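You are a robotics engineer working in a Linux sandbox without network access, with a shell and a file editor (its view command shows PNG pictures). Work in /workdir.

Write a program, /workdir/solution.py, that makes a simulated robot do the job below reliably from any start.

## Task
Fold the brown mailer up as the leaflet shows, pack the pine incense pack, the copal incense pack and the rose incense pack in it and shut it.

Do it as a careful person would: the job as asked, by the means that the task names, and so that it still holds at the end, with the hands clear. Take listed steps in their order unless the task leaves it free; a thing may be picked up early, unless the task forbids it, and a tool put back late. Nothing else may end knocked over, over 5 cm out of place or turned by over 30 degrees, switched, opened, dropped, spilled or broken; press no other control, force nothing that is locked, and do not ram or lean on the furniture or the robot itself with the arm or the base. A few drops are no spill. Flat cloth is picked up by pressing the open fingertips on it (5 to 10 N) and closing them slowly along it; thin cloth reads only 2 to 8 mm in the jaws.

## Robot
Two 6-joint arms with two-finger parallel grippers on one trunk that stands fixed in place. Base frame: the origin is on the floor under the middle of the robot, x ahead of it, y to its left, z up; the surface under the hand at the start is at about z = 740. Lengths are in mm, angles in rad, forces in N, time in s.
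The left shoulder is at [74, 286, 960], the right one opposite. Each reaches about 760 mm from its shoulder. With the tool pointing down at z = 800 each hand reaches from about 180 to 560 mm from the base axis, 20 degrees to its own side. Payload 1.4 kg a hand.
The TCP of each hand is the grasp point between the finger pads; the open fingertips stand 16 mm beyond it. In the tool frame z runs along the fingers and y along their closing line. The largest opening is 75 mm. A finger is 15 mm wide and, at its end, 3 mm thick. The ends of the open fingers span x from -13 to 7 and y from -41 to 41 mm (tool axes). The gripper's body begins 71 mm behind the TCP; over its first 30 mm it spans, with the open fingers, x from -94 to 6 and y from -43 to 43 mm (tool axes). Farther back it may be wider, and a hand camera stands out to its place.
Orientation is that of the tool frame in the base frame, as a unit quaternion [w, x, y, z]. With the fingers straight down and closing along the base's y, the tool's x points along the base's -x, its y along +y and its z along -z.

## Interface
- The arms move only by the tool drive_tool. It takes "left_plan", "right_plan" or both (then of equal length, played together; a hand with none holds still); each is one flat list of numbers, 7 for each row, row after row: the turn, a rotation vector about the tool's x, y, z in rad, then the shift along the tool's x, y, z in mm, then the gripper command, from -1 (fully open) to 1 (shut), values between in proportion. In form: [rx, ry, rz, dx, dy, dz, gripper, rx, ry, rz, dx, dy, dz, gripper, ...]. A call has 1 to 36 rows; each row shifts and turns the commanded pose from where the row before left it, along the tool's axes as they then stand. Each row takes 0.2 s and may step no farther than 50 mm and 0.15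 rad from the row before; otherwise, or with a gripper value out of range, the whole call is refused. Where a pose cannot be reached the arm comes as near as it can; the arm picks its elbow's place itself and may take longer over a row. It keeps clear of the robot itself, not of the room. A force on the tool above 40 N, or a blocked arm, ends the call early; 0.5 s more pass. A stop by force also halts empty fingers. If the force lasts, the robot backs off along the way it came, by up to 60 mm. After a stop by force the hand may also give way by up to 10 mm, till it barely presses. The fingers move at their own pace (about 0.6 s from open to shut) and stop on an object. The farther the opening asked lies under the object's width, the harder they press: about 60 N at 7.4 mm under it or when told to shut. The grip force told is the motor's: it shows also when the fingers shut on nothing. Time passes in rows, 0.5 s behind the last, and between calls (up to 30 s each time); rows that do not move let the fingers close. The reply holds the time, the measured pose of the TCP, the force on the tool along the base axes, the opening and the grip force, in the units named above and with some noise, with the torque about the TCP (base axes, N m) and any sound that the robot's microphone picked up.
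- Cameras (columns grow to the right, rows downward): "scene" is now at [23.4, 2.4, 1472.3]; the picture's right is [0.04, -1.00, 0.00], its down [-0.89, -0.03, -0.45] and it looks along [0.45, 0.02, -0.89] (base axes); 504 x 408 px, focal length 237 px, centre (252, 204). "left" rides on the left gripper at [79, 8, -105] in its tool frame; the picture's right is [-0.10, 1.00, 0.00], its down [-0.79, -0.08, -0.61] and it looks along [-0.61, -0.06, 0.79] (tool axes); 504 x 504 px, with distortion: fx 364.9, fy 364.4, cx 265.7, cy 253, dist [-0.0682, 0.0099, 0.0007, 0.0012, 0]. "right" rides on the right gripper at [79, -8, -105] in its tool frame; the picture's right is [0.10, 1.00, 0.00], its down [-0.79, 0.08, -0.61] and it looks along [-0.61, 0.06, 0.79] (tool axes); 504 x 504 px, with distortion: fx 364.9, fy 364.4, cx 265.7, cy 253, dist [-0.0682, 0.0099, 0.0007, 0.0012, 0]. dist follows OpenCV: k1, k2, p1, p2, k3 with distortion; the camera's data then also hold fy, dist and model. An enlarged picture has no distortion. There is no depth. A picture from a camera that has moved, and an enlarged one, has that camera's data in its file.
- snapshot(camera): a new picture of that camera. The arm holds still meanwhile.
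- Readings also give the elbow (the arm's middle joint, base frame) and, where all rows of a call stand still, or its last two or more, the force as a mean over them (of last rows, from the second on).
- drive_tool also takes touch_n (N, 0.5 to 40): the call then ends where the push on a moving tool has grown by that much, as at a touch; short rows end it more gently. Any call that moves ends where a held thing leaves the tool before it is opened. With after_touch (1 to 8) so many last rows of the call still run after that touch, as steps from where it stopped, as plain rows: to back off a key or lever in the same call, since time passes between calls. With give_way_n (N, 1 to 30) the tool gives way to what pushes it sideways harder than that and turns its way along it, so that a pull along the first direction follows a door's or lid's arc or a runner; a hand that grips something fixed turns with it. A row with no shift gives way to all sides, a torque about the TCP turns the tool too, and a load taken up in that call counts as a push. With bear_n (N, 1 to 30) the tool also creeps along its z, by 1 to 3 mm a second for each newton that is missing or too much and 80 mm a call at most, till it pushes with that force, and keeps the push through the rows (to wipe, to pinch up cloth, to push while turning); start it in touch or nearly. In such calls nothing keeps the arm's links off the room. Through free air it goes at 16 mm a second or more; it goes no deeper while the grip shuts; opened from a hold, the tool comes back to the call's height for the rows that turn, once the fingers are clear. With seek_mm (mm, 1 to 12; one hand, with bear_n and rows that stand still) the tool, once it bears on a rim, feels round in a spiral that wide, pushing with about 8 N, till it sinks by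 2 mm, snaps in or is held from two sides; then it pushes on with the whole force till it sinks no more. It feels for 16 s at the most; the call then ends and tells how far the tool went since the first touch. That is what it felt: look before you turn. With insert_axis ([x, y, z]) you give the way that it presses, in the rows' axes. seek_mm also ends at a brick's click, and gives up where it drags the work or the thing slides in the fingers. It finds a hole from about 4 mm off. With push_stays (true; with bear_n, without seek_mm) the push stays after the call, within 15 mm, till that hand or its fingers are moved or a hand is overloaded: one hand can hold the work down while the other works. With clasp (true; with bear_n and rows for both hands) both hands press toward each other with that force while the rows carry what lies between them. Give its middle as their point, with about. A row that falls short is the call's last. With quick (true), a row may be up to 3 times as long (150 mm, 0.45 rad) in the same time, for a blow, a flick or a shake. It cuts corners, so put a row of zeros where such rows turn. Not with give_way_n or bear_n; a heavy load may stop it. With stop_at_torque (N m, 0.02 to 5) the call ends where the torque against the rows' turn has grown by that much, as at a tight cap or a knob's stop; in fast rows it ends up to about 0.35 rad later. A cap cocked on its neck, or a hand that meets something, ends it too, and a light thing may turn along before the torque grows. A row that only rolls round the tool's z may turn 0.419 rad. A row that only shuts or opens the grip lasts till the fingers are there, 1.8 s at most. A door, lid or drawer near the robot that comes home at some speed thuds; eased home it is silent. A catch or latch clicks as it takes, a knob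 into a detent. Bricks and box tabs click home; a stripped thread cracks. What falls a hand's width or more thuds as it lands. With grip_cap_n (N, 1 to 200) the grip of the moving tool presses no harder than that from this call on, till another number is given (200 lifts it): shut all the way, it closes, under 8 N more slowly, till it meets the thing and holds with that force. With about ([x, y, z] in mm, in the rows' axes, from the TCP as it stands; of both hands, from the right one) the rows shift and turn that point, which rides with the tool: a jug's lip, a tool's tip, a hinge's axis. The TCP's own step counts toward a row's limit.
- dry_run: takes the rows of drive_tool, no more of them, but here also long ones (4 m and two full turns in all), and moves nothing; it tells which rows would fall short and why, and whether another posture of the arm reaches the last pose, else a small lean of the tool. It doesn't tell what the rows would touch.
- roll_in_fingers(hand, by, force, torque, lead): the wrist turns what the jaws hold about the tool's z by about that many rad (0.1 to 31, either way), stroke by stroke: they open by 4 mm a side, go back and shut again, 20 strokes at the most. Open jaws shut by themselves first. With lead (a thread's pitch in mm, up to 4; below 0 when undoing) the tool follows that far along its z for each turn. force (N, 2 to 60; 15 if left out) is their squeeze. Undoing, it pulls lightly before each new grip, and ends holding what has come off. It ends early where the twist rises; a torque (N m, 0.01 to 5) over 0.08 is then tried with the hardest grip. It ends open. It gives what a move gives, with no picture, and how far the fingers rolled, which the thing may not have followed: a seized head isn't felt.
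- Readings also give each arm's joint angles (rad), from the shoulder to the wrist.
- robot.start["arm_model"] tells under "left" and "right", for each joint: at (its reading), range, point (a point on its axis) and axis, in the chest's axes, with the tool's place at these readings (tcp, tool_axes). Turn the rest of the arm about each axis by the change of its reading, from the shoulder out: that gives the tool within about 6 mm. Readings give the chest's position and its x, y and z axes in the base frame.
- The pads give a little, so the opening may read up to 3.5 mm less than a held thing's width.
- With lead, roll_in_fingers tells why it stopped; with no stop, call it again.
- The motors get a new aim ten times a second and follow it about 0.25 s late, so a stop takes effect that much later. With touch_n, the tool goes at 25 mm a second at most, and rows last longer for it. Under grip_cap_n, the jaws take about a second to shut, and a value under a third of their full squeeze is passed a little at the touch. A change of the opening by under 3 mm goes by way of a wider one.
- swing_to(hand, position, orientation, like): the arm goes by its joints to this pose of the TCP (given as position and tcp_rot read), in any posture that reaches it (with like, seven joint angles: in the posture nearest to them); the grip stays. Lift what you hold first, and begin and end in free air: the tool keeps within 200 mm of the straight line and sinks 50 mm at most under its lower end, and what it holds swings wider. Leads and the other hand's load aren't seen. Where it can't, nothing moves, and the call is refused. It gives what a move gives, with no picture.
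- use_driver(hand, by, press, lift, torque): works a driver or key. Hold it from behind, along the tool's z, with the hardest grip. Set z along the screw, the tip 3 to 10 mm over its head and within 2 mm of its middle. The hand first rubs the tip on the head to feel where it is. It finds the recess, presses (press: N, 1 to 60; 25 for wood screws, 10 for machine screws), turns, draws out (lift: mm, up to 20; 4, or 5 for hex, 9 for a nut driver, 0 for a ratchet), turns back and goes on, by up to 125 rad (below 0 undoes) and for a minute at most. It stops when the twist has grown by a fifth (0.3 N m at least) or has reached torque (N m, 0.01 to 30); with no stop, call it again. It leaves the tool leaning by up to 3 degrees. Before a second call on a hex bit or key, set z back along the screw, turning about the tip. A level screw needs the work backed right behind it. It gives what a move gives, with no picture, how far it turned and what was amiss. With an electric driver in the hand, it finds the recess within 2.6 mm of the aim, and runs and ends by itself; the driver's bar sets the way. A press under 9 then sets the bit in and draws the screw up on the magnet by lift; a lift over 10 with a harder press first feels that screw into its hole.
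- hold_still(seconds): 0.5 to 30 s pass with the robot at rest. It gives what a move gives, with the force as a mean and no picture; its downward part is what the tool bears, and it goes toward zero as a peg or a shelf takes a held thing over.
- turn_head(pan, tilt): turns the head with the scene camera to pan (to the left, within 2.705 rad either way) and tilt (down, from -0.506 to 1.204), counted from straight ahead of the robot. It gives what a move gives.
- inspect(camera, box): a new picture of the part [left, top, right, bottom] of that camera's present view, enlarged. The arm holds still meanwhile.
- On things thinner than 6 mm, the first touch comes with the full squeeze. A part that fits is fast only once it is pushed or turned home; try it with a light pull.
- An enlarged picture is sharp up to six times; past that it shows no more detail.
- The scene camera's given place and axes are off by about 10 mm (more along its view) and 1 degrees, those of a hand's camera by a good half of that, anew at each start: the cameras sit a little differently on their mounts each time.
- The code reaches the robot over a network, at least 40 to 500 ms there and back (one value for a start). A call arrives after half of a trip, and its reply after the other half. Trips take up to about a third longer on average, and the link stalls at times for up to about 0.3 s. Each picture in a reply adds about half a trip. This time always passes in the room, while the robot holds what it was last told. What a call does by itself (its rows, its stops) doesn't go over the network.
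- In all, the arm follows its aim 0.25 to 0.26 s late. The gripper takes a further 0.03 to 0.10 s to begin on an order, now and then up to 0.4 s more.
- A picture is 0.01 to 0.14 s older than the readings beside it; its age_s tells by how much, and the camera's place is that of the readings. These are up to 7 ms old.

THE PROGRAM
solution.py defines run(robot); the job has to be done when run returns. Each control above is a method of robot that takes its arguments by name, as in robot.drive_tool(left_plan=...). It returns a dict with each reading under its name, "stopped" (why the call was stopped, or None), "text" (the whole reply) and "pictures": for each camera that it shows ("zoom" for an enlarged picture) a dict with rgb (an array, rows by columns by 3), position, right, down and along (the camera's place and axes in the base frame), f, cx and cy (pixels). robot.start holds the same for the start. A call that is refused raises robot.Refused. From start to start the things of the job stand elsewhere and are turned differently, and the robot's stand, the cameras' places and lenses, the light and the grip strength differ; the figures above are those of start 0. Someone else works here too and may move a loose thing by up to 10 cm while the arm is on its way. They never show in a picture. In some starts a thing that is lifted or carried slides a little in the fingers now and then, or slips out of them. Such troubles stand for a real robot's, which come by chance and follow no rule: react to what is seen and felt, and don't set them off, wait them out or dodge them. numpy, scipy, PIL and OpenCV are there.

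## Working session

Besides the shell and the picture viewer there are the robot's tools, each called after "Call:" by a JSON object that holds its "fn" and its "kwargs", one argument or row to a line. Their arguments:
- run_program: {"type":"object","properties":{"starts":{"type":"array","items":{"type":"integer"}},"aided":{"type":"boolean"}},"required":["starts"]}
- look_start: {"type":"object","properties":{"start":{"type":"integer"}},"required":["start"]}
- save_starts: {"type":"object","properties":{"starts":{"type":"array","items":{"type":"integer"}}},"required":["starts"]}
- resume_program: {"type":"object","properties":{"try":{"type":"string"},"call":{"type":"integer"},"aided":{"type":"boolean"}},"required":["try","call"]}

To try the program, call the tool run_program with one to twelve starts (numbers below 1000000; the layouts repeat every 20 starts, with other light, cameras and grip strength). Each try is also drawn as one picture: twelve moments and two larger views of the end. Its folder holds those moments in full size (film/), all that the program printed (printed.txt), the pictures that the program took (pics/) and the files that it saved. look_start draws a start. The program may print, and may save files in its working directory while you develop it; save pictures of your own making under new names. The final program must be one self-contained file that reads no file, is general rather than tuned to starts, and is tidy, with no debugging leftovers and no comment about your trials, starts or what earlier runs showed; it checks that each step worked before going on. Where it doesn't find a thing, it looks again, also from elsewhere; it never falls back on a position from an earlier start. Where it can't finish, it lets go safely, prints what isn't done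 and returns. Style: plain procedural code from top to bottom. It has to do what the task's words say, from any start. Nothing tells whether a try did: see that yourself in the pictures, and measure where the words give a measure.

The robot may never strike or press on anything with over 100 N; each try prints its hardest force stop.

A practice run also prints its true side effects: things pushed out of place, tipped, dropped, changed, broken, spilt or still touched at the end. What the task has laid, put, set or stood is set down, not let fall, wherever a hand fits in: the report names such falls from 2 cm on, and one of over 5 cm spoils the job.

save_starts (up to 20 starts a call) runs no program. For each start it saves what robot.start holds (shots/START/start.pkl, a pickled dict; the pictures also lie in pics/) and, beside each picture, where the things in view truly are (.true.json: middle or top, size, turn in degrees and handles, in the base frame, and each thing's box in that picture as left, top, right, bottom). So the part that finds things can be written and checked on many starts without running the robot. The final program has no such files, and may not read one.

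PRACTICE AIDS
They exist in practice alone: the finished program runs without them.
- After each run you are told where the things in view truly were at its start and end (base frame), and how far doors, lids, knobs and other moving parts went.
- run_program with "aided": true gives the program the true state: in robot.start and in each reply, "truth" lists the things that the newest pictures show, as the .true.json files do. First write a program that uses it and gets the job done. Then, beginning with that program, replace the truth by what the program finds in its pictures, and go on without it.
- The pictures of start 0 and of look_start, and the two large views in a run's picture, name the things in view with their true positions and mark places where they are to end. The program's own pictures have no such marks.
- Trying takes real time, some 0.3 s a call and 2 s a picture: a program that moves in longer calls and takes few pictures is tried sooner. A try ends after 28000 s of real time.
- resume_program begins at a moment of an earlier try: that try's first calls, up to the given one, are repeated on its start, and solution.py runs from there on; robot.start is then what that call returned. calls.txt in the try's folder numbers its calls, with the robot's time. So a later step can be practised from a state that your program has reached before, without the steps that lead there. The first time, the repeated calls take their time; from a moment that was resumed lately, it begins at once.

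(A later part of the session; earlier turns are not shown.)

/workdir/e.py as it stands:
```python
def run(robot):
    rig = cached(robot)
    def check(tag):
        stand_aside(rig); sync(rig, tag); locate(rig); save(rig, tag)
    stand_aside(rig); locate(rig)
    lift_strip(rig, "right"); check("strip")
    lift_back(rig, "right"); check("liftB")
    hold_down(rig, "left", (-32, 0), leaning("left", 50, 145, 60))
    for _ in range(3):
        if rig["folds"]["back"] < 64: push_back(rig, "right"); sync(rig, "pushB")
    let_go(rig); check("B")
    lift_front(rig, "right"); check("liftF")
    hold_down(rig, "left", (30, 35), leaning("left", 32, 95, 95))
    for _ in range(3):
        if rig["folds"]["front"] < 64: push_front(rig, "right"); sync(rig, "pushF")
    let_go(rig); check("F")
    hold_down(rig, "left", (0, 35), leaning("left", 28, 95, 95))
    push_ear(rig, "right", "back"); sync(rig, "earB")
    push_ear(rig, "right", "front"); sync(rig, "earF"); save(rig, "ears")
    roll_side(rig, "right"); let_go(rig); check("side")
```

```bash
cd /workdir; ls; wc -l src/*.py e.py fake.py
```

```text
__pycache__
cal0.py
clr.py
clrfit.py
e.py
fake.py
geo.py
k0.py
kin.py
mk.sh
mont.py
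pics
rect.py
runs
shots
solution.py
src
start0
state
t.py
tab.py
vis0.py
  138 src/a_math.py
  230 src/b_see.py
  216 src/c_arm.py
   83 src/d_cal.py
   73 src/dev.py
   64 src/e_track.py
  254 src/f_fold.py
   20 e.py
  116 fake.py
 1194 total
```

```bash
cd /workdir; cat src/f_fold.py; cat e.py; cat src/dev.py
```

```text
# ---------------------------------------------------------------- folding: shared means
# Places and directions are written for the left side and mirrored for the right.

CREASE_STIFFNESS = 0.064
PINCH_PRESS = 24.0
HOLD_PRESS = 28.0


def mirrored(side, point):
    return vec(*point) * (1, SIDE[side], 1)


def leaning(side, lean, towards, camera):
    """Tool axes of a hand that leans from upright towards a compass direction (0: the lid, 90: its own side),
    with the camera towards another."""
    return frame(-mirrored(side, (sin(lean) * cos(towards), sin(lean) * sin(towards), cos(lean))),
                 mirrored(side, (cos(camera), sin(camera), 0)))


def box_goal(rig, tip, R, gap=0.0, force=NO_FORCE):
    spin = rz(rig["box"][2])
    return in_room(rig["box"], tip), spin @ R, gap, spin @ force


def tip_in_box(rig, hand):
    return in_box(rig["box"], tip_pose(rig, hand)[0])


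def set_after(angle):
    """The angle to which a crease springs back from a fold."""
    return float(np.clip(0.66 * angle - 12, 0, 71))


def crease_moment(name, rest, angle):
    """What it takes (N mm) to hold a crease that rests at one angle at another."""
    _, crease, outward, outline = PANELS[name]
    ends = [p @ vec(outward[1], outward[0]) for p in np.array(outline) if abs((p - crease) @ outward) < 0.1]
    return CREASE_STIFFNESS * np.ptp(ends) * max(angle - max(rest, set_after(angle)), 0)


def above(goal, height):
    """The same pose without force, drawn back along the fingers until it is this high over the table."""
    tip, R, gap, _ = goal
    return tip - R[:, 2] * (TABLE + height - tip[2]) / -R[2, 2], R, gap, NO_FORCE


def lifted(goal, height):
    return vec(*goal[0][:2], TABLE + height), goal[1], goal[2], NO_FORCE


def hold_down(rig, hand, point, R):
    """Pin the mailer's floor to the table with shut fingertips."""
    goal = box_goal(rig, (*point, CARD + 3), R)
    travel(rig, **{hand: lifted(goal, 110)})
    drive(rig, **{hand: [lifted(goal, 14)]})
    settle(rig, hand)
    rig["hold"] = hand, goal
    drive(rig, 70, **{hand: [goal, holding(rig, NO_FORCE)]})


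def holding(rig, push):
    """The holding hand's goal while the other hand pushes the mailer with this force."""
    tip, R, gap, _ = rig["hold"][1]
    return tip, R, gap, vec(-0.7 * push[0], -0.7 * push[1], -HOLD_PRESS)


def drive_held(rig, speed, hand, path, **options):
    return drive(rig, speed, **options, **{hand: path, rig["hold"][0]: [holding(rig, goal[3]) for goal in path]})


def let_go(rig):
    hand, goal = rig.pop("hold")
    drive(rig, 150, **{hand: [goal, lifted(goal, 20), lifted(goal, 110)]})


def stand_aside(rig):
    travel(rig, **{hand: (vec(330, rig["box"][1] / 2 + 340 * s, 900), rx(-20 * s) @ DOWN, rig["goal"][hand][2], NO_FORCE)
                   for hand, s in SIDE.items()})


def pinch_up(rig, hand, edge, outward, camera, roll):
    """Raise a flat flap: one fingertip pins its crease, the other pinches its edge, and the hand rolls."""
    outward = vec(*outward, 0)
    axis, upright = np.cross(outward, (0, 0, 1)), frame((0, 0, -1), (*camera, 0))

    def rolled(angle, inner_tip, gap, press):
        spin = turn(axis, angle)
        return box_goal(rig, inner_tip + spin @ outward * gap / 2, spin @ upright, gap, vec(0, 0, -press))

    start = vec(*edge, CARD) - 71.5 * outward
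    over = rolled(-2.5, start, 75.0, 0)
    travel(rig, **{hand: lifted(over, 60)})
    drive(rig, **{hand: [lifted(over, 9)]})
    settle(rig, hand)
    drive(rig, 50, **{hand: [over, rolled(-2.5, start, 75.0, PINCH_PRESS)]})
    rig["shut"] = [hand]
    drive(rig, cap=9, pause=5, **{hand: [rig["goal"][hand]]})
    gap = rig["read"][hand + "_opening"]
    pivot = start + 1.5 * outward
    drive(rig, 70, **{hand: [rolled(a, pivot, 71.0, PINCH_PRESS) for a in np.linspace(3, roll, 6)]})
    DEBUG("   pinch gap", gap, rig["read"][hand + "_opening"], rig["read"][hand + "_force"]); PEEK(rig, hand)
    drive(rig, 140, **{hand: [rolled(roll * 0.6, pivot, 71.0, PINCH_PRESS), rolled(roll * 0.35, pivot, 71.0, 10)]})
    rig["shut"] = []
    last = rolled(roll * 0.35, pivot + (0, 0, 3), 75.0, 0)
    drive(rig, 140, pause=0, cap=200, **{hand: [last, above(last, 80)]})


def push_goal(rig, name, spot, R, angle, load, riding=(0, 0)):
    """Where shut fingertips push a panel at a flat spot, and with what force.

    While the panel lies flatter than riding[1] degrees its edge, at spot, rides on the fingers riding[0] behind their tips."""
    folds = dict(rig["folds"], **{name: angle})
    outward, normal = panel_directions(folds, name)
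    back, face = panel_directions(dict(folds, **{name: max(angle, riding[1])}), name)
    stand_off = CARD / 2 + 6.3 * abs(face @ R[:, 0]) + 2.7 * abs(face @ R[:, 1])
    tip = on_panel(folds, name, (*spot, CARD / 2)) - riding[0] * back - stand_off * face
    lever = (vec(*spot) - PANELS[name][1]) @ PANELS[name][2] - riding[0] * (angle > riding[1])
    return box_goal(rig, tip, R, 0.0, load / lever * (normal - 0.35 * outward))


def push_fold(rig, hand, name, spot, axes, target, riding=(0, 0)):
    """Push a panel round to the target angle and ease it back; axes gives the hand's axes for each angle."""
    rest = rig["folds"][name]
    angles = np.linspace(rest, target, int((target - rest) / 12) + 2)
    path = [push_goal(rig, name, spot, axes(a), a, crease_moment(name, rest, a), riding) for a in angles]
    drive_held(rig, 90, hand, path)
    _, normal = panel_directions(dict(rig["folds"], **{name: target}), name)
    normal, goal = rz(rig["box"][2]) @ normal, path[-1]
    for _ in range(3):
        short = (goal[0] - tip_pose(rig, hand)[0]) @ normal
        DEBUG("   push", name, "short %.1f" % short, "miss", in_box(rig["box"], goal[0]) - tip_in_box(rig, hand), rig["read"][hand + "_force"], goal[3])
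        if short < 3:
            break
        goal = (*goal[:3], goal[3] + normal * min(0.3 * short, 3))
        drive_held(rig, 90, hand, [goal])
    PEEK(rig, hand)
    rest = max(rest, set_after(target))
    angles = np.linspace(target, rest - 8, int((target - rest) / 15) + 2)[1:]
    drive_held(rig, 160, hand, [push_goal(rig, name, spot, axes(a), a, 0.6 * crease_moment(name, rest, a), riding) for a in angles])
    rig["folds"][name] = rest


# ---------------------------------------------------------------- folding the tray

def lift_strip(rig, side):
    pinch_up(rig, side, (-24, 260 * SIDE[side]), (0, SIDE[side]), (-1, 0), 48)
    rig["folds"][side + " inner"] = set_after(48)


def lift_back(rig, side):
    pinch_up(rig, side, (116.2, 124 * SIDE[side]), (1, 0), (0, SIDE[side]), 48)
    rig["folds"]["back"] = set_after(48)


def lift_front(rig, side):
    pinch_up(rig, side, (-118.5, -45 * SIDE[side]), (-1, 0), (0, SIDE[side]), 36)
    rig["folds"]["front"] = set_after(36)


def push_back(rig, side):
    """One push on the back wall and lid from behind, as near to the crease as the hand gets under them."""
    rest = rig["folds"]["back"]
    reach = np.clip(52 / sin(max(rest, 5)), 72, 190)
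    spot = (47.5 + reach, 88 * SIDE[side])

    def axes(angle):
        return leaning(side, np.interp(angle, (30, 90), (74, 55)), 98, 180)

    start = push_goal(rig, "back", spot, axes(rest), rest - 400 / reach, 0)
    outside = (start[0] + rz(rig["box"][2]) @ mirrored(side, (0, 95, 6)), *start[1:])
    travel(rig, **{side: lifted(outside, 110)})
    drive(rig, 160, **{side: [outside, start]})
    push_fold(rig, side, "back", spot, axes, 128 if reach < 90 else 80)
    end = rig["goal"][side]
    outside = (end[0] + rz(rig["box"][2]) @ mirrored(side, (5, 105, 10)), *end[1:3], NO_FORCE)
    drive(rig, 200, **{side: [outside]})


def push_front(rig, side):
    """One push on the front wall from outside, as deep under its edge as the fingers get."""
    rest = rig["folds"]["front"]
    depth = min(71 * sin(rest) - 3, 23)
    spot, riding = (-118.5, 32 * SIDE[side]), (depth, 64)

    def axes(angle):
        return mirrored_axes(side, rx(-22) @ ry(-18) @ rz(-90) @ DOWN)

    start = push_goal(rig, "front", spot, axes(rest), rest, 0, riding)
    outside = (start[0] + rz(rig["box"][2]) @ (-8, 0, 0), *start[1:])
    travel(rig, **{side: lifted(outside, 90)})
    drive(rig, 140, **{side: [lifted(outside, 14 + outside[0][2] - TABLE)]})
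    settle(rig, side)
    drive(rig, 80, **{side: [outside]})
    push_fold(rig, side, "front", spot, axes, 128 if depth > 20 else 76, riding)
    end = rig["goal"][side]
    outside = (end[0] + rz(rig["box"][2]) @ (-10, 0, 0), *end[1:3], NO_FORCE)
    drive(rig, 200, **{side: [outside, lifted(outside, 90)]})


def mirrored_axes(side, R):
    return frame(mirrored(side, R[:, 2]), mirrored(side, R[:, 0]))


def push_ear(rig, side, wall):
    """Turn an ear in, from the outside of its wall."""
    name, end = "%s %s ear" % (side, wall), {"front": -1, "back": 1}[wall]
    spot, rest = (end * 92, 140 * SIDE[side]), rig["folds"][name]

    def axes(angle):
        return leaning(side, 52, 98 if wall == "back" else 105, 180)

    start = push_goal(rig, name, spot, axes(rest), rest - 20, 0)
    outside = (start[0] + rz(rig["box"][2]) @ mirrored(side, (end * 12, 42, 12)), *start[1:])
    travel(rig, **{side: lifted(outside, 100)})
    drive(rig, 160, **{side: [outside, start]})
    push_fold(rig, side, name, spot, axes, 122)
    last = rig["goal"][side]
    drive(rig, 200, **{side: [(last[0] + rz(rig["box"][2]) @ mirrored(side, (0, 65, 45)), *last[1:3], NO_FORCE)]})


# The roll of a side wall: outer wall's fold, both top folds together, the hand's lean, its opening, and the force
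# that it exerts (inwards, upwards).
ROLL = np.array([
    (0, 20, 55, 0, 0, 0), (12, 27, 55, 0, 0.4, 0.8), (30, 36, 55, 20, 1.2, 1.0), (45, 45, 55, 70, 2.0, 0.6),
    (60, 56, 55, 75, 2.8, 0), (75, 75, 52, 60, 3.5, -1), (88, 90, 38, 53, 4.0, -2.5), (92, 115, 26, 45, 3.0, -4),
    (92, 140, 14, 33, 1.5, -5), (91, 165, 4, 19, 0, -6), (90, 180, 0, 9, 0, -6)])


def roll_goal(rig, side, outer, top, lean, gap, inwards, upwards):
    folds = dict(rig["folds"], **{side + " outer": outer, side + " top": max(top - 20, 0) * 0.56})
    folds[side + " inner"] = top - folds[side + " top"]
    R = turn(mirrored(side, (-1, 0, 0)) * SIDE[side], lean) @ ry(-18 * (outer > 20)) @ DOWN
    touch = on_panel(folds, side + " inner", (-6, 234 * SIDE[side], -2.5 * (outer + top < 140)))
    tip = touch + R[:, 1] * SIDE[side] * gap / 2
    tip[2] = max(tip[2], 4)
    return box_goal(rig, tip, R, gap, mirrored(side, (0, -inwards, upwards))), folds


def roll_side(rig, side):
    """Raise the outer wall and roll the inner one over the ears until its tab clicks into the floor."""
    path = [roll_goal(rig, side, *row)[0] for row in ROLL]
    travel(rig, **{side: above(path[0], 60)})
    drive(rig, 140, **{side: [above(path[0], 30)]})
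    settle(rig, side)
    drive(rig, 70, **{side: [path[0]]})
    for k in range(1, len(path), 2):
        drive_held(rig, 60, side, path[k:k + 2])
        DEBUG("   roll", ROLL[k + 1][:2], "miss", in_box(rig["box"], path[k + 1][0]) - tip_in_box(rig, side), rig["read"][side + "_force"], rig["read"][side + "_opening"]); PEEK(rig, side)
    drive_held(rig, 60, side, [(*path[-1][:2], 0.0, path[-1][3])], pause=3)
    DEBUG("   squeezed", rig["read"][side + "_opening"]); PEEK(rig, side)
    loose = (*path[-1][:2], 30.0, NO_FORCE)
    drive_held(rig, 100, side, [loose, loose, above(loose, 100)])
def run(robot):
    rig = cached(robot)
    def check(tag):
        stand_aside(rig); sync(rig, tag); locate(rig); save(rig, tag)
    stand_aside(rig); locate(rig)
    lift_strip(rig, "right"); check("strip")
    lift_back(rig, "right"); check("liftB")
    hold_down(rig, "left", (-32, 0), leaning("left", 50, 145, 60))
    for _ in range(3):
        if rig["folds"]["back"] < 64: push_back(rig, "right"); sync(rig, "pushB")
    let_go(rig); check("B")
    lift_front(rig, "right"); check("liftF")
    hold_down(rig, "left", (30, 35), leaning("left", 32, 95, 95))
    for _ in range(3):
        if rig["folds"]["front"] < 64: push_front(rig, "right"); sync(rig, "pushF")
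    let_go(rig); check("F")
    hold_down(rig, "left", (0, 35), leaning("left", 28, 95, 95))
    push_ear(rig, "right", "back"); sync(rig, "earB")
    push_ear(rig, "right", "front"); sync(rig, "earF"); save(rig, "ears")
    roll_side(rig, "right"); let_go(rig); check("side")

import pickle, os
from PIL import Image
np.set_printoptions(precision=1, suppress=True, linewidth=200)
DEBUG = print
def key_of(robot): return "%.1f_%.1f_%.1f" % tuple(robot.start["pictures"]["scene"]["position"])
def cached(robot):
    rig = new_rig(robot); import glob
    old, _ = pickle.load(open("/workdir/state/cal_" + key_of(robot) + ".pkl", "rb"))
    for k in ("cal", "scene", "box"): rig[k] = old[k]
    centre_on_arms(rig)
    return rig
LONG = {"front wall": "front", "back wall": "back", "lid": "lid", "tuck flap": "tuck"}
for _s in ("left", "right"):
    for _n, _k in (("front ear", "front ear"), ("back ear", "back ear"), ("outer wall", "outer"), ("wall top", "top"), ("inner wall", "inner"), ("lid wing", "wing")):
        LONG[_s + " " + _n] = _s + " " + _k
def take(rig, T):
    for n, t in T.items():
        if "now" in t and n[13:] in LONG: rig["folds"][LONG[n[13:]]] = t["now"]
def PEEK(rig, hand): truth(rig, "      peek")
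def sync(rig, tag=""):
    take(rig, truth(rig, "%s %.0fs" % (tag, rig["read"]["time"]), half=290))
    import json, glob; TRUE.append((tag, rig["box"].copy(), dict(rig["folds"]), rig["scene"].copy())); pickle.dump(TRUE, open("true.pkl", "wb"))
TRUE = []
def save(rig, name, **extra):
    pickle.dump(({k: v for k, v in rig.items() if k != "robot"}, extra), open(name + ".pkl", "wb"))
def load(robot, path):
    rig, extra = pickle.load(open("/workdir/runs/" + path + ".pkl", "rb"))
    rig["robot"] = robot
    if "goal" not in rig: rig["goal"] = {h: park_pose(h) for h in SIDE}
    if "box" in extra: rig["box"] = extra["box"]
    return rig, extra
SHORT = {"front wall": "F", "back wall": "B", "lid": "LID", "tuck flap": "TUCK"}
for _s in ("left", "right"):
    for _n, _k in (("front ear", "fe"), ("back ear", "be"), ("outer wall", "o"), ("wall top", "t"), ("inner wall", "i"), ("lid wing", "w")):
        SHORT[_s + " " + _n] = _s[0].upper() + _k
def truth(rig, tag="", cams=("scene",), at=None, half=260):
    T = {}
    for c in cams:
        if c == "scene":
            whole = shifted(rig["head"], rig["scene"])
            centre = in_room(rig["box"], (30, 0, 40) if at is None else at)
            x, y = project(whole, centre)
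            w = half * whole["f"][0] / ((centre - whole["p"]) @ whole["R"][:, 2])
            r = rig["robot"].inspect(camera="scene", box=[int(x - w), int(y - 0.81 * w), int(x + w), int(y + 0.81 * w)])
        else:
            r = rig["robot"].snapshot(camera=c)
        for t in r.get("truth", []): T[t["name"]] = t
    o = " ".join("%s=%.1f" % (SHORT[n[13:]], t["now"]) for n, t in sorted(T.items()) if "now" in t and n[13:] in SHORT and abs(t["now"]) > 0.6)
    m = T.get("brown mailer")
    print(tag, "|", o, "|", "%.0f %.0f %.0f yaw %.0f tilt %.0f" % (*m["centre"], m["yaw"], m["tilt"]) if m else "")
    return T
def state(rig, h, tag=""):
    p, R = tip_pose(rig, h)
    print(tag, h, "aim", in_box(rig["box"], rig["goal"][h][0]), "at", in_box(rig["box"], p), "F", rig["read"][h + "_force"], "gap", rig["read"][h + "_opening"], rig["read"]["stopped"] or "", rig["read"].get("sound", ""))
def bp(rig, p, R, gap=0.0, F=(0, 0, 0)):
    return in_room(rig["box"], p), rz(rig["box"][2]) @ R, gap, rz(rig["box"][2]) @ F
LOG = []
_drive = drive
def drive(rig, *a, **k):
    ok = _drive(rig, *a, **k)
    known = ("time", "left_", "right_", "chest", "head", "left joints", "right joints")
    for line in rig["read"]["text"].split("\n"):
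        if not line.startswith(known): print("   !!", line[:200])
    return ok

def swing(rig, h, g): return travel(rig, **{h: g})
def fg(rig, p, R, gap, side, F=(0, 0, 0)):
    return bp(rig, vec(*p) - R @ (0, side * gap / 2, 0), R, gap, F)

def fstate(rig, h, side, tag=""):
    p, R = tip_pose(rig, h); g = rig["goal"][h]
    print(tag, h[0], "aim", in_box(rig["box"], g[0] + g[1] @ (0, side * g[2] / 2, 0)), "at", in_box(rig["box"], p + R @ (0, side * g[2] / 2, 0)), "F", rig["read"][h + "_force"], "gap", rig["read"][h + "_opening"], rig["read"]["stopped"] or "", end=" ")
```

```bash
cd /workdir; cat src/a_math.py src/c_arm.py
```

```text
"""Fold a roll-end mailer with two arms, pack three incense packs in it and shut it."""
import cv2
import numpy as np
from scipy.ndimage import map_coordinates
from scipy.optimize import least_squares
from scipy.spatial.transform import Rotation

# ---------------------------------------------------------------- geometry (mm, degrees)

TABLE = 740.0
SIDE = {"left": 1, "right": -1}
OTHER = {"left": "right", "right": "left"}
DOWN = np.diag([-1.0, 1.0, -1.0])
TIP = np.array([0.0, 0.0, 16.0])


def vec(*x):
    return np.array(x, float)


def unit(v):
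    v = np.asarray(v, float)
    return v / np.linalg.norm(v, axis=-1, keepdims=True)


def rot(w):
    return cv2.Rodrigues(np.asarray(w, float))[0]


def rotvec(R):
    return Rotation.from_matrix(R).as_rotvec()


def turn(axis, degrees):
    return rot(unit(axis) * np.radians(degrees))


def rx(degrees):
    return turn((1, 0, 0), degrees)


def ry(degrees):
    return turn((0, 1, 0), degrees)


def rz(degrees):
    return turn((0, 0, 1), degrees)


def cos(degrees):
    return np.cos(np.radians(degrees))


def sin(degrees):
    return np.sin(np.radians(degrees))


def frame(z, x):
    """Tool axes with the fingers along z and the camera side towards x."""
    z = unit(z)
    x = unit(np.asarray(x, float) - z * (z @ x))
    return np.c_[x, np.cross(z, x), z]


# ---------------------------------------------------------------- arm kinematics

JOINT_POINT = np.array([[0, 0, 0], [20, 0, 0], [20, 0, 264], [-40, 0, 509], [-79.5, 0, 583], [-40, 0, 583]])
JOINT_AXIS = np.array([[0, 0, 1], [0, 1, 0], [0, 1, 0], [0, 1, 0], [1, 0, 0], [0, 0, 1]], float)
JOINT_LOW = vec(-2.58, -1.535, 0.035, -1.535, -1.535, -2.059)
JOINT_HIGH = vec(2.58, 2.059, 3.054, 1.535, 1.535, 2.059)
LINK_MASS = ((1, (20, 0, 132), 1.5), (2, (-35, 0, 385), 1.0), (3, (-60, 0, 560), 0.5),
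             (4, (-45, 0, 590), 0.4), (5, (-40, 0, 660), 0.7))
WRIST_TO_TCP = vec(44, 0, 166.25)


def shoulder(hand):
    return vec(60, 300 * SIDE[hand], 960)


def joints_for(hand, p, R):
    """Joint angles (zero: arm straight up) for a TCP pose; beyond reach, the stretched arm."""
    w = p - R @ WRIST_TO_TCP - shoulder(hand)
    swing = np.arctan2(w[1], w[0])
    local = rot((0, 0, -swing)) @ R
    yaw = -np.arcsin(np.clip(local[1, 2], -1, 1))
    pitch = (np.arctan2(local[0, 2], local[2, 2]) + 0.5) % (2 * np.pi) - 0.5
    rest = (rot((0, pitch, 0)) @ rot((yaw, 0, 0))).T @ local
    x = np.hypot(w[0], w[1]) - 20 - 74 * np.sin(pitch)
    z = w[2] - 74 * np.cos(pitch)
    upper, fore = 264, np.hypot(60, 245)
    bend = np.arccos(np.clip((x * x + z * z - upper ** 2 - fore ** 2) / (2 * upper * fore), -1, 1))
    lift = np.arctan2(x, z) - np.arctan2(fore * np.sin(bend), upper + fore * np.cos(bend))
    elbow = bend + np.arctan2(60, 245)
    return vec(swing, lift, elbow, pitch - lift - elbow, yaw, np.arctan2(rest[1, 0], rest[0, 0]))


def reach_margin(hand, p, R):
    """How far (rad) the nearest joint is from its end; the stretched elbow counts as an end."""
    q = joints_for(hand, p, R)
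    return min((q - JOINT_LOW).min(), (JOINT_HIGH - q).min(), q[2] - 0.45)


# Balls (centre in tool axes from the fingertips, radius) that stand for the hand behind its fingers.
HAND_BALLS = np.array([(x, y, -102, 17) for x in (-8, -80) for y in (-30, 30)]
                      + [(85, 0, -129, 22), (-44, 0, -150, 32), (-44, 0, -185, 45)], float)


def room_margin(tip, R):
    """How far the hand is from the table and from the robot's own plate, which overhangs the table."""
    x, _, z = (tip + HAND_BALLS[:, :3] @ R.T).T
    return (np.minimum(np.maximum(x - 162, z - 852), z - TABLE) - HAND_BALLS[:, 3]).min()


def links_at(hand, q):
    R, t, links = np.eye(3), shoulder(hand), []
    for point, axis, angle in zip(JOINT_POINT, JOINT_AXIS, q):
        step = rot(axis * angle)
        t = t + R @ (point - step @ point)
        R = R @ step
        links.append((R, t))
    return links


def tool_at(hand, q):
    R, t = links_at(hand, q)[-1]
    return t + R @ (JOINT_POINT[5] + WRIST_TO_TCP), R


def weight_torques(hand, q):
    links = links_at(hand, q)
    points = np.array([t + R @ p for (R, t), p in zip(links, JOINT_POINT)])
    axes = np.array([R @ a for (R, _), a in zip(links, JOINT_AXIS)])
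    torque = np.zeros(6)
    for k, centre, mass in LINK_MASS:
        arm = links[k][1] + links[k][0] @ centre - points[:k + 1]
        torque[:k + 1] += 9.81e-3 * mass * (arm[:, 0] * axes[:k + 1, 1] - arm[:, 1] * axes[:k + 1, 0])
    return torque


# ---------------------------------------------------------------- where the arms truly are
# An arm's calibration: joint offsets [0:6], sag of joints 2 to 5 [6:10], turn [10:13] and shift [13:16]
# of its foot, turn [16:19] and shift [19:22] of its camera on the mount.

CALIBRATION_SPREAD = np.r_[[0.05] * 6, 0.003, 0.004, 0.015, 0.015, 0.01, 0.01, 0.03, 20, 20, 5, [0.012] * 3, [6] * 3]
FINGER_CORNER = vec(6.0, 1.5, 15.5)


def camera_mount(hand):
    s = SIDE[hand]
    along = unit((-0.609, -0.0595 * s, 0.791))
    right = unit(np.cross((0, 0, -1), along) * (1, 1, 0))
    return vec(79, 8 * s, -105), np.c_[right, np.cross(along, right), along]


def joint_errors(hand, cal, q):
    return cal[:6] + np.r_[0, cal[6:10] * weight_torques(hand, q)[1:5], 0]


def true_pose(hand, cal, p, R):
    """The TCP's true pose for a pose as the motors read it."""
    q = joints_for(hand, p, R)
    p, R = tool_at(hand, q + joint_errors(hand, cal, q))
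    foot = rot(cal[10:13])
    return foot @ (p - shoulder(hand)) + shoulder(hand) + cal[13:16], foot @ R


def motor_pose(hand, cal, p, R):
    """The pose to command so that the TCP truly is at p, R."""
    foot = rot(cal[10:13])
    q = joints_for(hand, foot.T @ (p - shoulder(hand) - cal[13:16]) + shoulder(hand), foot.T @ R)
    return tool_at(hand, q - joint_errors(hand, cal, q - joint_errors(hand, cal, q)))


def true_mount(hand, cal):
    place, axes = camera_mount(hand)
    return place + cal[19:22], rot(cal[16:19]) @ axes


def true_view(hand, cal, view):
    """A hand camera's view with the camera where it truly is."""
    place, axes = camera_mount(hand)
    R = view["R"] @ axes.T
    R = rot(rotvec(R))
    p, R = true_pose(hand, cal, view["p"] - R @ place, R)
    place, axes = true_mount(hand, cal)
    return dict(view, p=p + R @ place, R=R @ axes)


def fingertip_pixels(views):
    """The two open fingertips, from pictures that show them before changing backgrounds."""
    bright = np.percentile([v["rgb"][..., 0] for v in views], 85, axis=0).astype(np.float32)
    fine = cv2.resize(bright, None, fx=4, fy=4, interpolation=cv2.INTER_CUBIC)
    level = (np.percentile(bright[120:260, 150:380], 70) + np.median(bright[330:400, 110:140])) / 2
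    _, labels = cv2.connectedComponents((fine < level).astype(np.uint8))
    dark = (fine < level) & (labels == np.bincount(labels[1800:][labels[1800:] > 0]).argmax())
    tips = []
    for left, right in ((90, 265), (275, 470)):
        rows, columns = np.nonzero(dark[:, 4 * left:4 * right])
        top = rows.min()
        tips.append(((columns[(rows >= top + 6) & (rows <= top + 12)].mean() + 0.5) / 4 + left - 0.5, top / 4 - 0.5))
    return np.array(tips)


def sighting(view, box, edges, x):
    """A camera pose measured on the blank, with the weights that its accuracy deserves."""
    seen = shifted(view, x)
    steps = np.diag([1e-4] * 3 + [0.03] * 3)
    base = edge_misses(seen, box, edges)
    slope = np.array([(edge_misses(shifted(seen, s), box, edges) - base) / s.max() for s in steps]).T
    spread = np.linalg.inv(slope.T @ slope / 0.6 ** 2) + np.diag([0.002] * 3 + [0.6] * 3) ** 2
    return seen["p"], seen["R"], np.linalg.cholesky(np.linalg.inv(spread)).T


def fit_arm(hand, cal, sightings, tips=None):
    """Calibration that explains the sightings [(view as read, place, axes, weights)] and the fingertips."""
    corners = np.array([FINGER_CORNER * (1, s, 1) + (0, 37.5 * s, 0) for s in (-1, 1)])

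    def misses(cal):
        out = [cal / CALIBRATION_SPREAD]
        for view, p, R, weights in sightings:
            model = true_view(hand, cal, view)
            out.append(weights @ np.r_[rotvec(model["R"] @ R.T), model["p"] - p])
        if tips is not None:
            p, R = true_mount(hand, cal)
            out.append((project(dict(sightings[0][0], p=p, R=R), corners) - tips).ravel() / 0.4)
        return np.concatenate(out)

    fit = least_squares(misses, cal, x_scale=CALIBRATION_SPREAD, loss="soft_l1", f_scale=2.5, max_nfev=15)
    return fit.x, fit.fun[22:]


# ---------------------------------------------------------------- moving
# A goal for a hand is (fingertip point, tool axes, opening, force that the tips exert), truly, in the room.

ROW_TIME = 0.2
JOINT_STIFFNESS = vec(80, 80, 80, 13, 13, 13)
NO_FORCE = np.zeros(3)


class Failed(Exception):
    """A step that could not be done."""


def new_rig(robot):
    rig = {"robot": robot, "read": robot.start, "head": view_of(robot.start["pictures"]["scene"]),
           "scene": np.zeros(6), "cal": {h: np.zeros(22) for h in SIDE}, "goal": {}, "aim": {}, "trim": {},
           "folds": dict(FLAT), "shut": []}
    for hand in SIDE:
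        restart_from_here(rig, hand, 75.0)
    return rig


def read_pose(rig, hand):
    w, x, y, z = rig["read"][hand + "_tcp_rot"]
    return np.array(rig["read"][hand + "_position"], float), Rotation.from_quat((x, y, z, w)).as_matrix()


def tip_pose(rig, hand):
    """Where the fingertips are now."""
    p, R = true_pose(hand, rig["cal"][hand], *read_pose(rig, hand))
    return p + R @ TIP, R


def restart_from_here(rig, hand, gap):
    rig["aim"][hand], rig["trim"][hand] = read_pose(rig, hand), np.zeros(3)
    rig["goal"][hand] = (*tip_pose(rig, hand), gap, NO_FORCE)


def command_for(rig, hand, goal):
    """The pose to command for a goal: the soft joints are led ahead by what the force bends them."""
    tip, R, _, force = goal
    p, R = motor_pose(hand, rig["cal"][hand], tip - R @ TIP, R)
    if not force.any():
        return p, R
    q = joints_for(hand, p, R)
    torque = [np.cross(p + R @ TIP - t - L @ point, force) @ L @ axis / 1000
              for (L, t), point, axis in zip(links_at(hand, q), JOINT_POINT, JOINT_AXIS)]
    return tool_at(hand, q + torque / JOINT_STIFFNESS)


def between(a, b, share):
    return (a[0] + (b[0] - a[0]) * share, a[1] @ rot(rotvec(a[1].T @ b[1]) * share),
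            a[2] + (b[2] - a[2]) * share, a[3] + (b[3] - a[3]) * share)


def rows_needed(a, b, speed):
    way = np.linalg.norm(b[0] - a[0]) + 3 * np.linalg.norm(b[3] - a[3])
    return max(1, int(np.ceil(max(way / min(speed * ROW_TIME, 42),
                                  np.linalg.norm(rotvec(a[1].T @ b[1])) / min(speed / 700, 0.135),
                                  abs(b[2] - a[2]) / min(speed * ROW_TIME * 2, 25)) - 1e-6)))


def drive(rig, speed=120.0, pause=0, cap=None, **paths):
    """Lead one or both hands through lists of goals, in step, at no more than speed (mm/s)."""
    goals = {hand: [rig["goal"][hand]] for hand in paths}
    for k in range(max(len(path) for path in paths.values())):
        legs = {hand: (goals[hand][-1], path[min(k, len(path) - 1)]) for hand, path in paths.items()}
        count = max(rows_needed(a, b, speed) for a, b in legs.values())
        for hand, (a, b) in legs.items():
            goals[hand] += [between(a, b, (i + 1) / count) for i in range(count)]
    rows = {hand: [] for hand in paths}
    for hand in paths:
        for goal in goals[hand][1:] + goals[hand][-1:] * pause:
            (p0, R0), (p1, R1) = rig["aim"][hand], command_for(rig, hand, goal)
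            p1 = p1 + rig["trim"][hand]
            grip = 1.0 if hand in rig["shut"] else np.clip(1 - goal[2] / 37.5, -1, 1)
            rows[hand].append(np.r_[rotvec(R0.T @ R1), R0.T @ (p1 - p0), grip])
            rig["aim"][hand], rig["goal"][hand] = (p1, R1), goal
    for first in range(0, len(next(iter(rows.values()))), 36):
        plans = {hand + "_plan": np.ravel(rows[hand][first:first + 36]).tolist() for hand in paths}
        rig["read"] = rig["robot"].drive_tool(**plans, **({"grip_cap_n": cap} if cap else {}))
        if rig["read"]["stopped"] or "out of reach" in rig["read"]["text"]:
            for hand in paths:
                restart_from_here(rig, hand, rig["goal"][hand][2])
            return False
    return True


def travel(rig, speed=220.0, pause=0, **goals):
    """A long way through free air: the tips go straight, the wrists turn as their joints allow."""
    paths = {}
    for hand, goal in goals.items():
        a, b = (joints_for(hand, g[0] - g[1] @ TIP, g[1]) for g in (rig["goal"][hand], goal))
        steps = [between(rig["goal"][hand], goal, share) + (share,) for share in (1 / 3, 2 / 3)]
        paths[hand] = [(p, tool_at(hand, a + (b - a) * share)[1], gap, NO_FORCE) for p, _, gap, _, share in steps] + [goal]
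        rig["trim"][hand] = np.zeros(3)
    return drive(rig, speed, pause, **paths)


def settle(rig, *hands):
    """In free air: take up most of what the soft joints leave between goal and reading."""
    for hand in hands:
        rig["trim"][hand] = rig["trim"][hand] + 0.6 * np.clip(rig["goal"][hand][0] - tip_pose(rig, hand)[0], -12, 12)
    drive(rig, **{hand: [rig["goal"][hand]] for hand in hands})


def look(rig, hand):
    return true_view(hand, rig["cal"][hand], view_of(rig["robot"].snapshot(camera=hand)["pictures"][hand]))


def look_down(rig, centre, half_width):
    """An enlarged view from the head of the place around a point."""
    whole = shifted(rig["head"], rig["scene"])
    x, y = project(whole, np.asarray(centre, float))
    w = half_width * whole["f"][0] / ((centre - whole["p"]) @ whole["R"][:, 2])
    w = min(w, 250)
    x, y = np.clip(x, w, 504 - w), np.clip(y, 0.81 * w, 408 - 0.81 * w)
    reply = rig["robot"].inspect(camera="scene", box=[int(x - w), int(y - 0.81 * w), int(x + w), int(y + 0.81 * w)])
    return shifted(view_of(reply["pictures"]["zoom"]), rig["scene"])


def park_pose(hand):
    return vec(290, 430 * SIDE[hand], 960), rz(-30 * SIDE[hand]) @ DOWN, 75.0, NO_FORCE
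```

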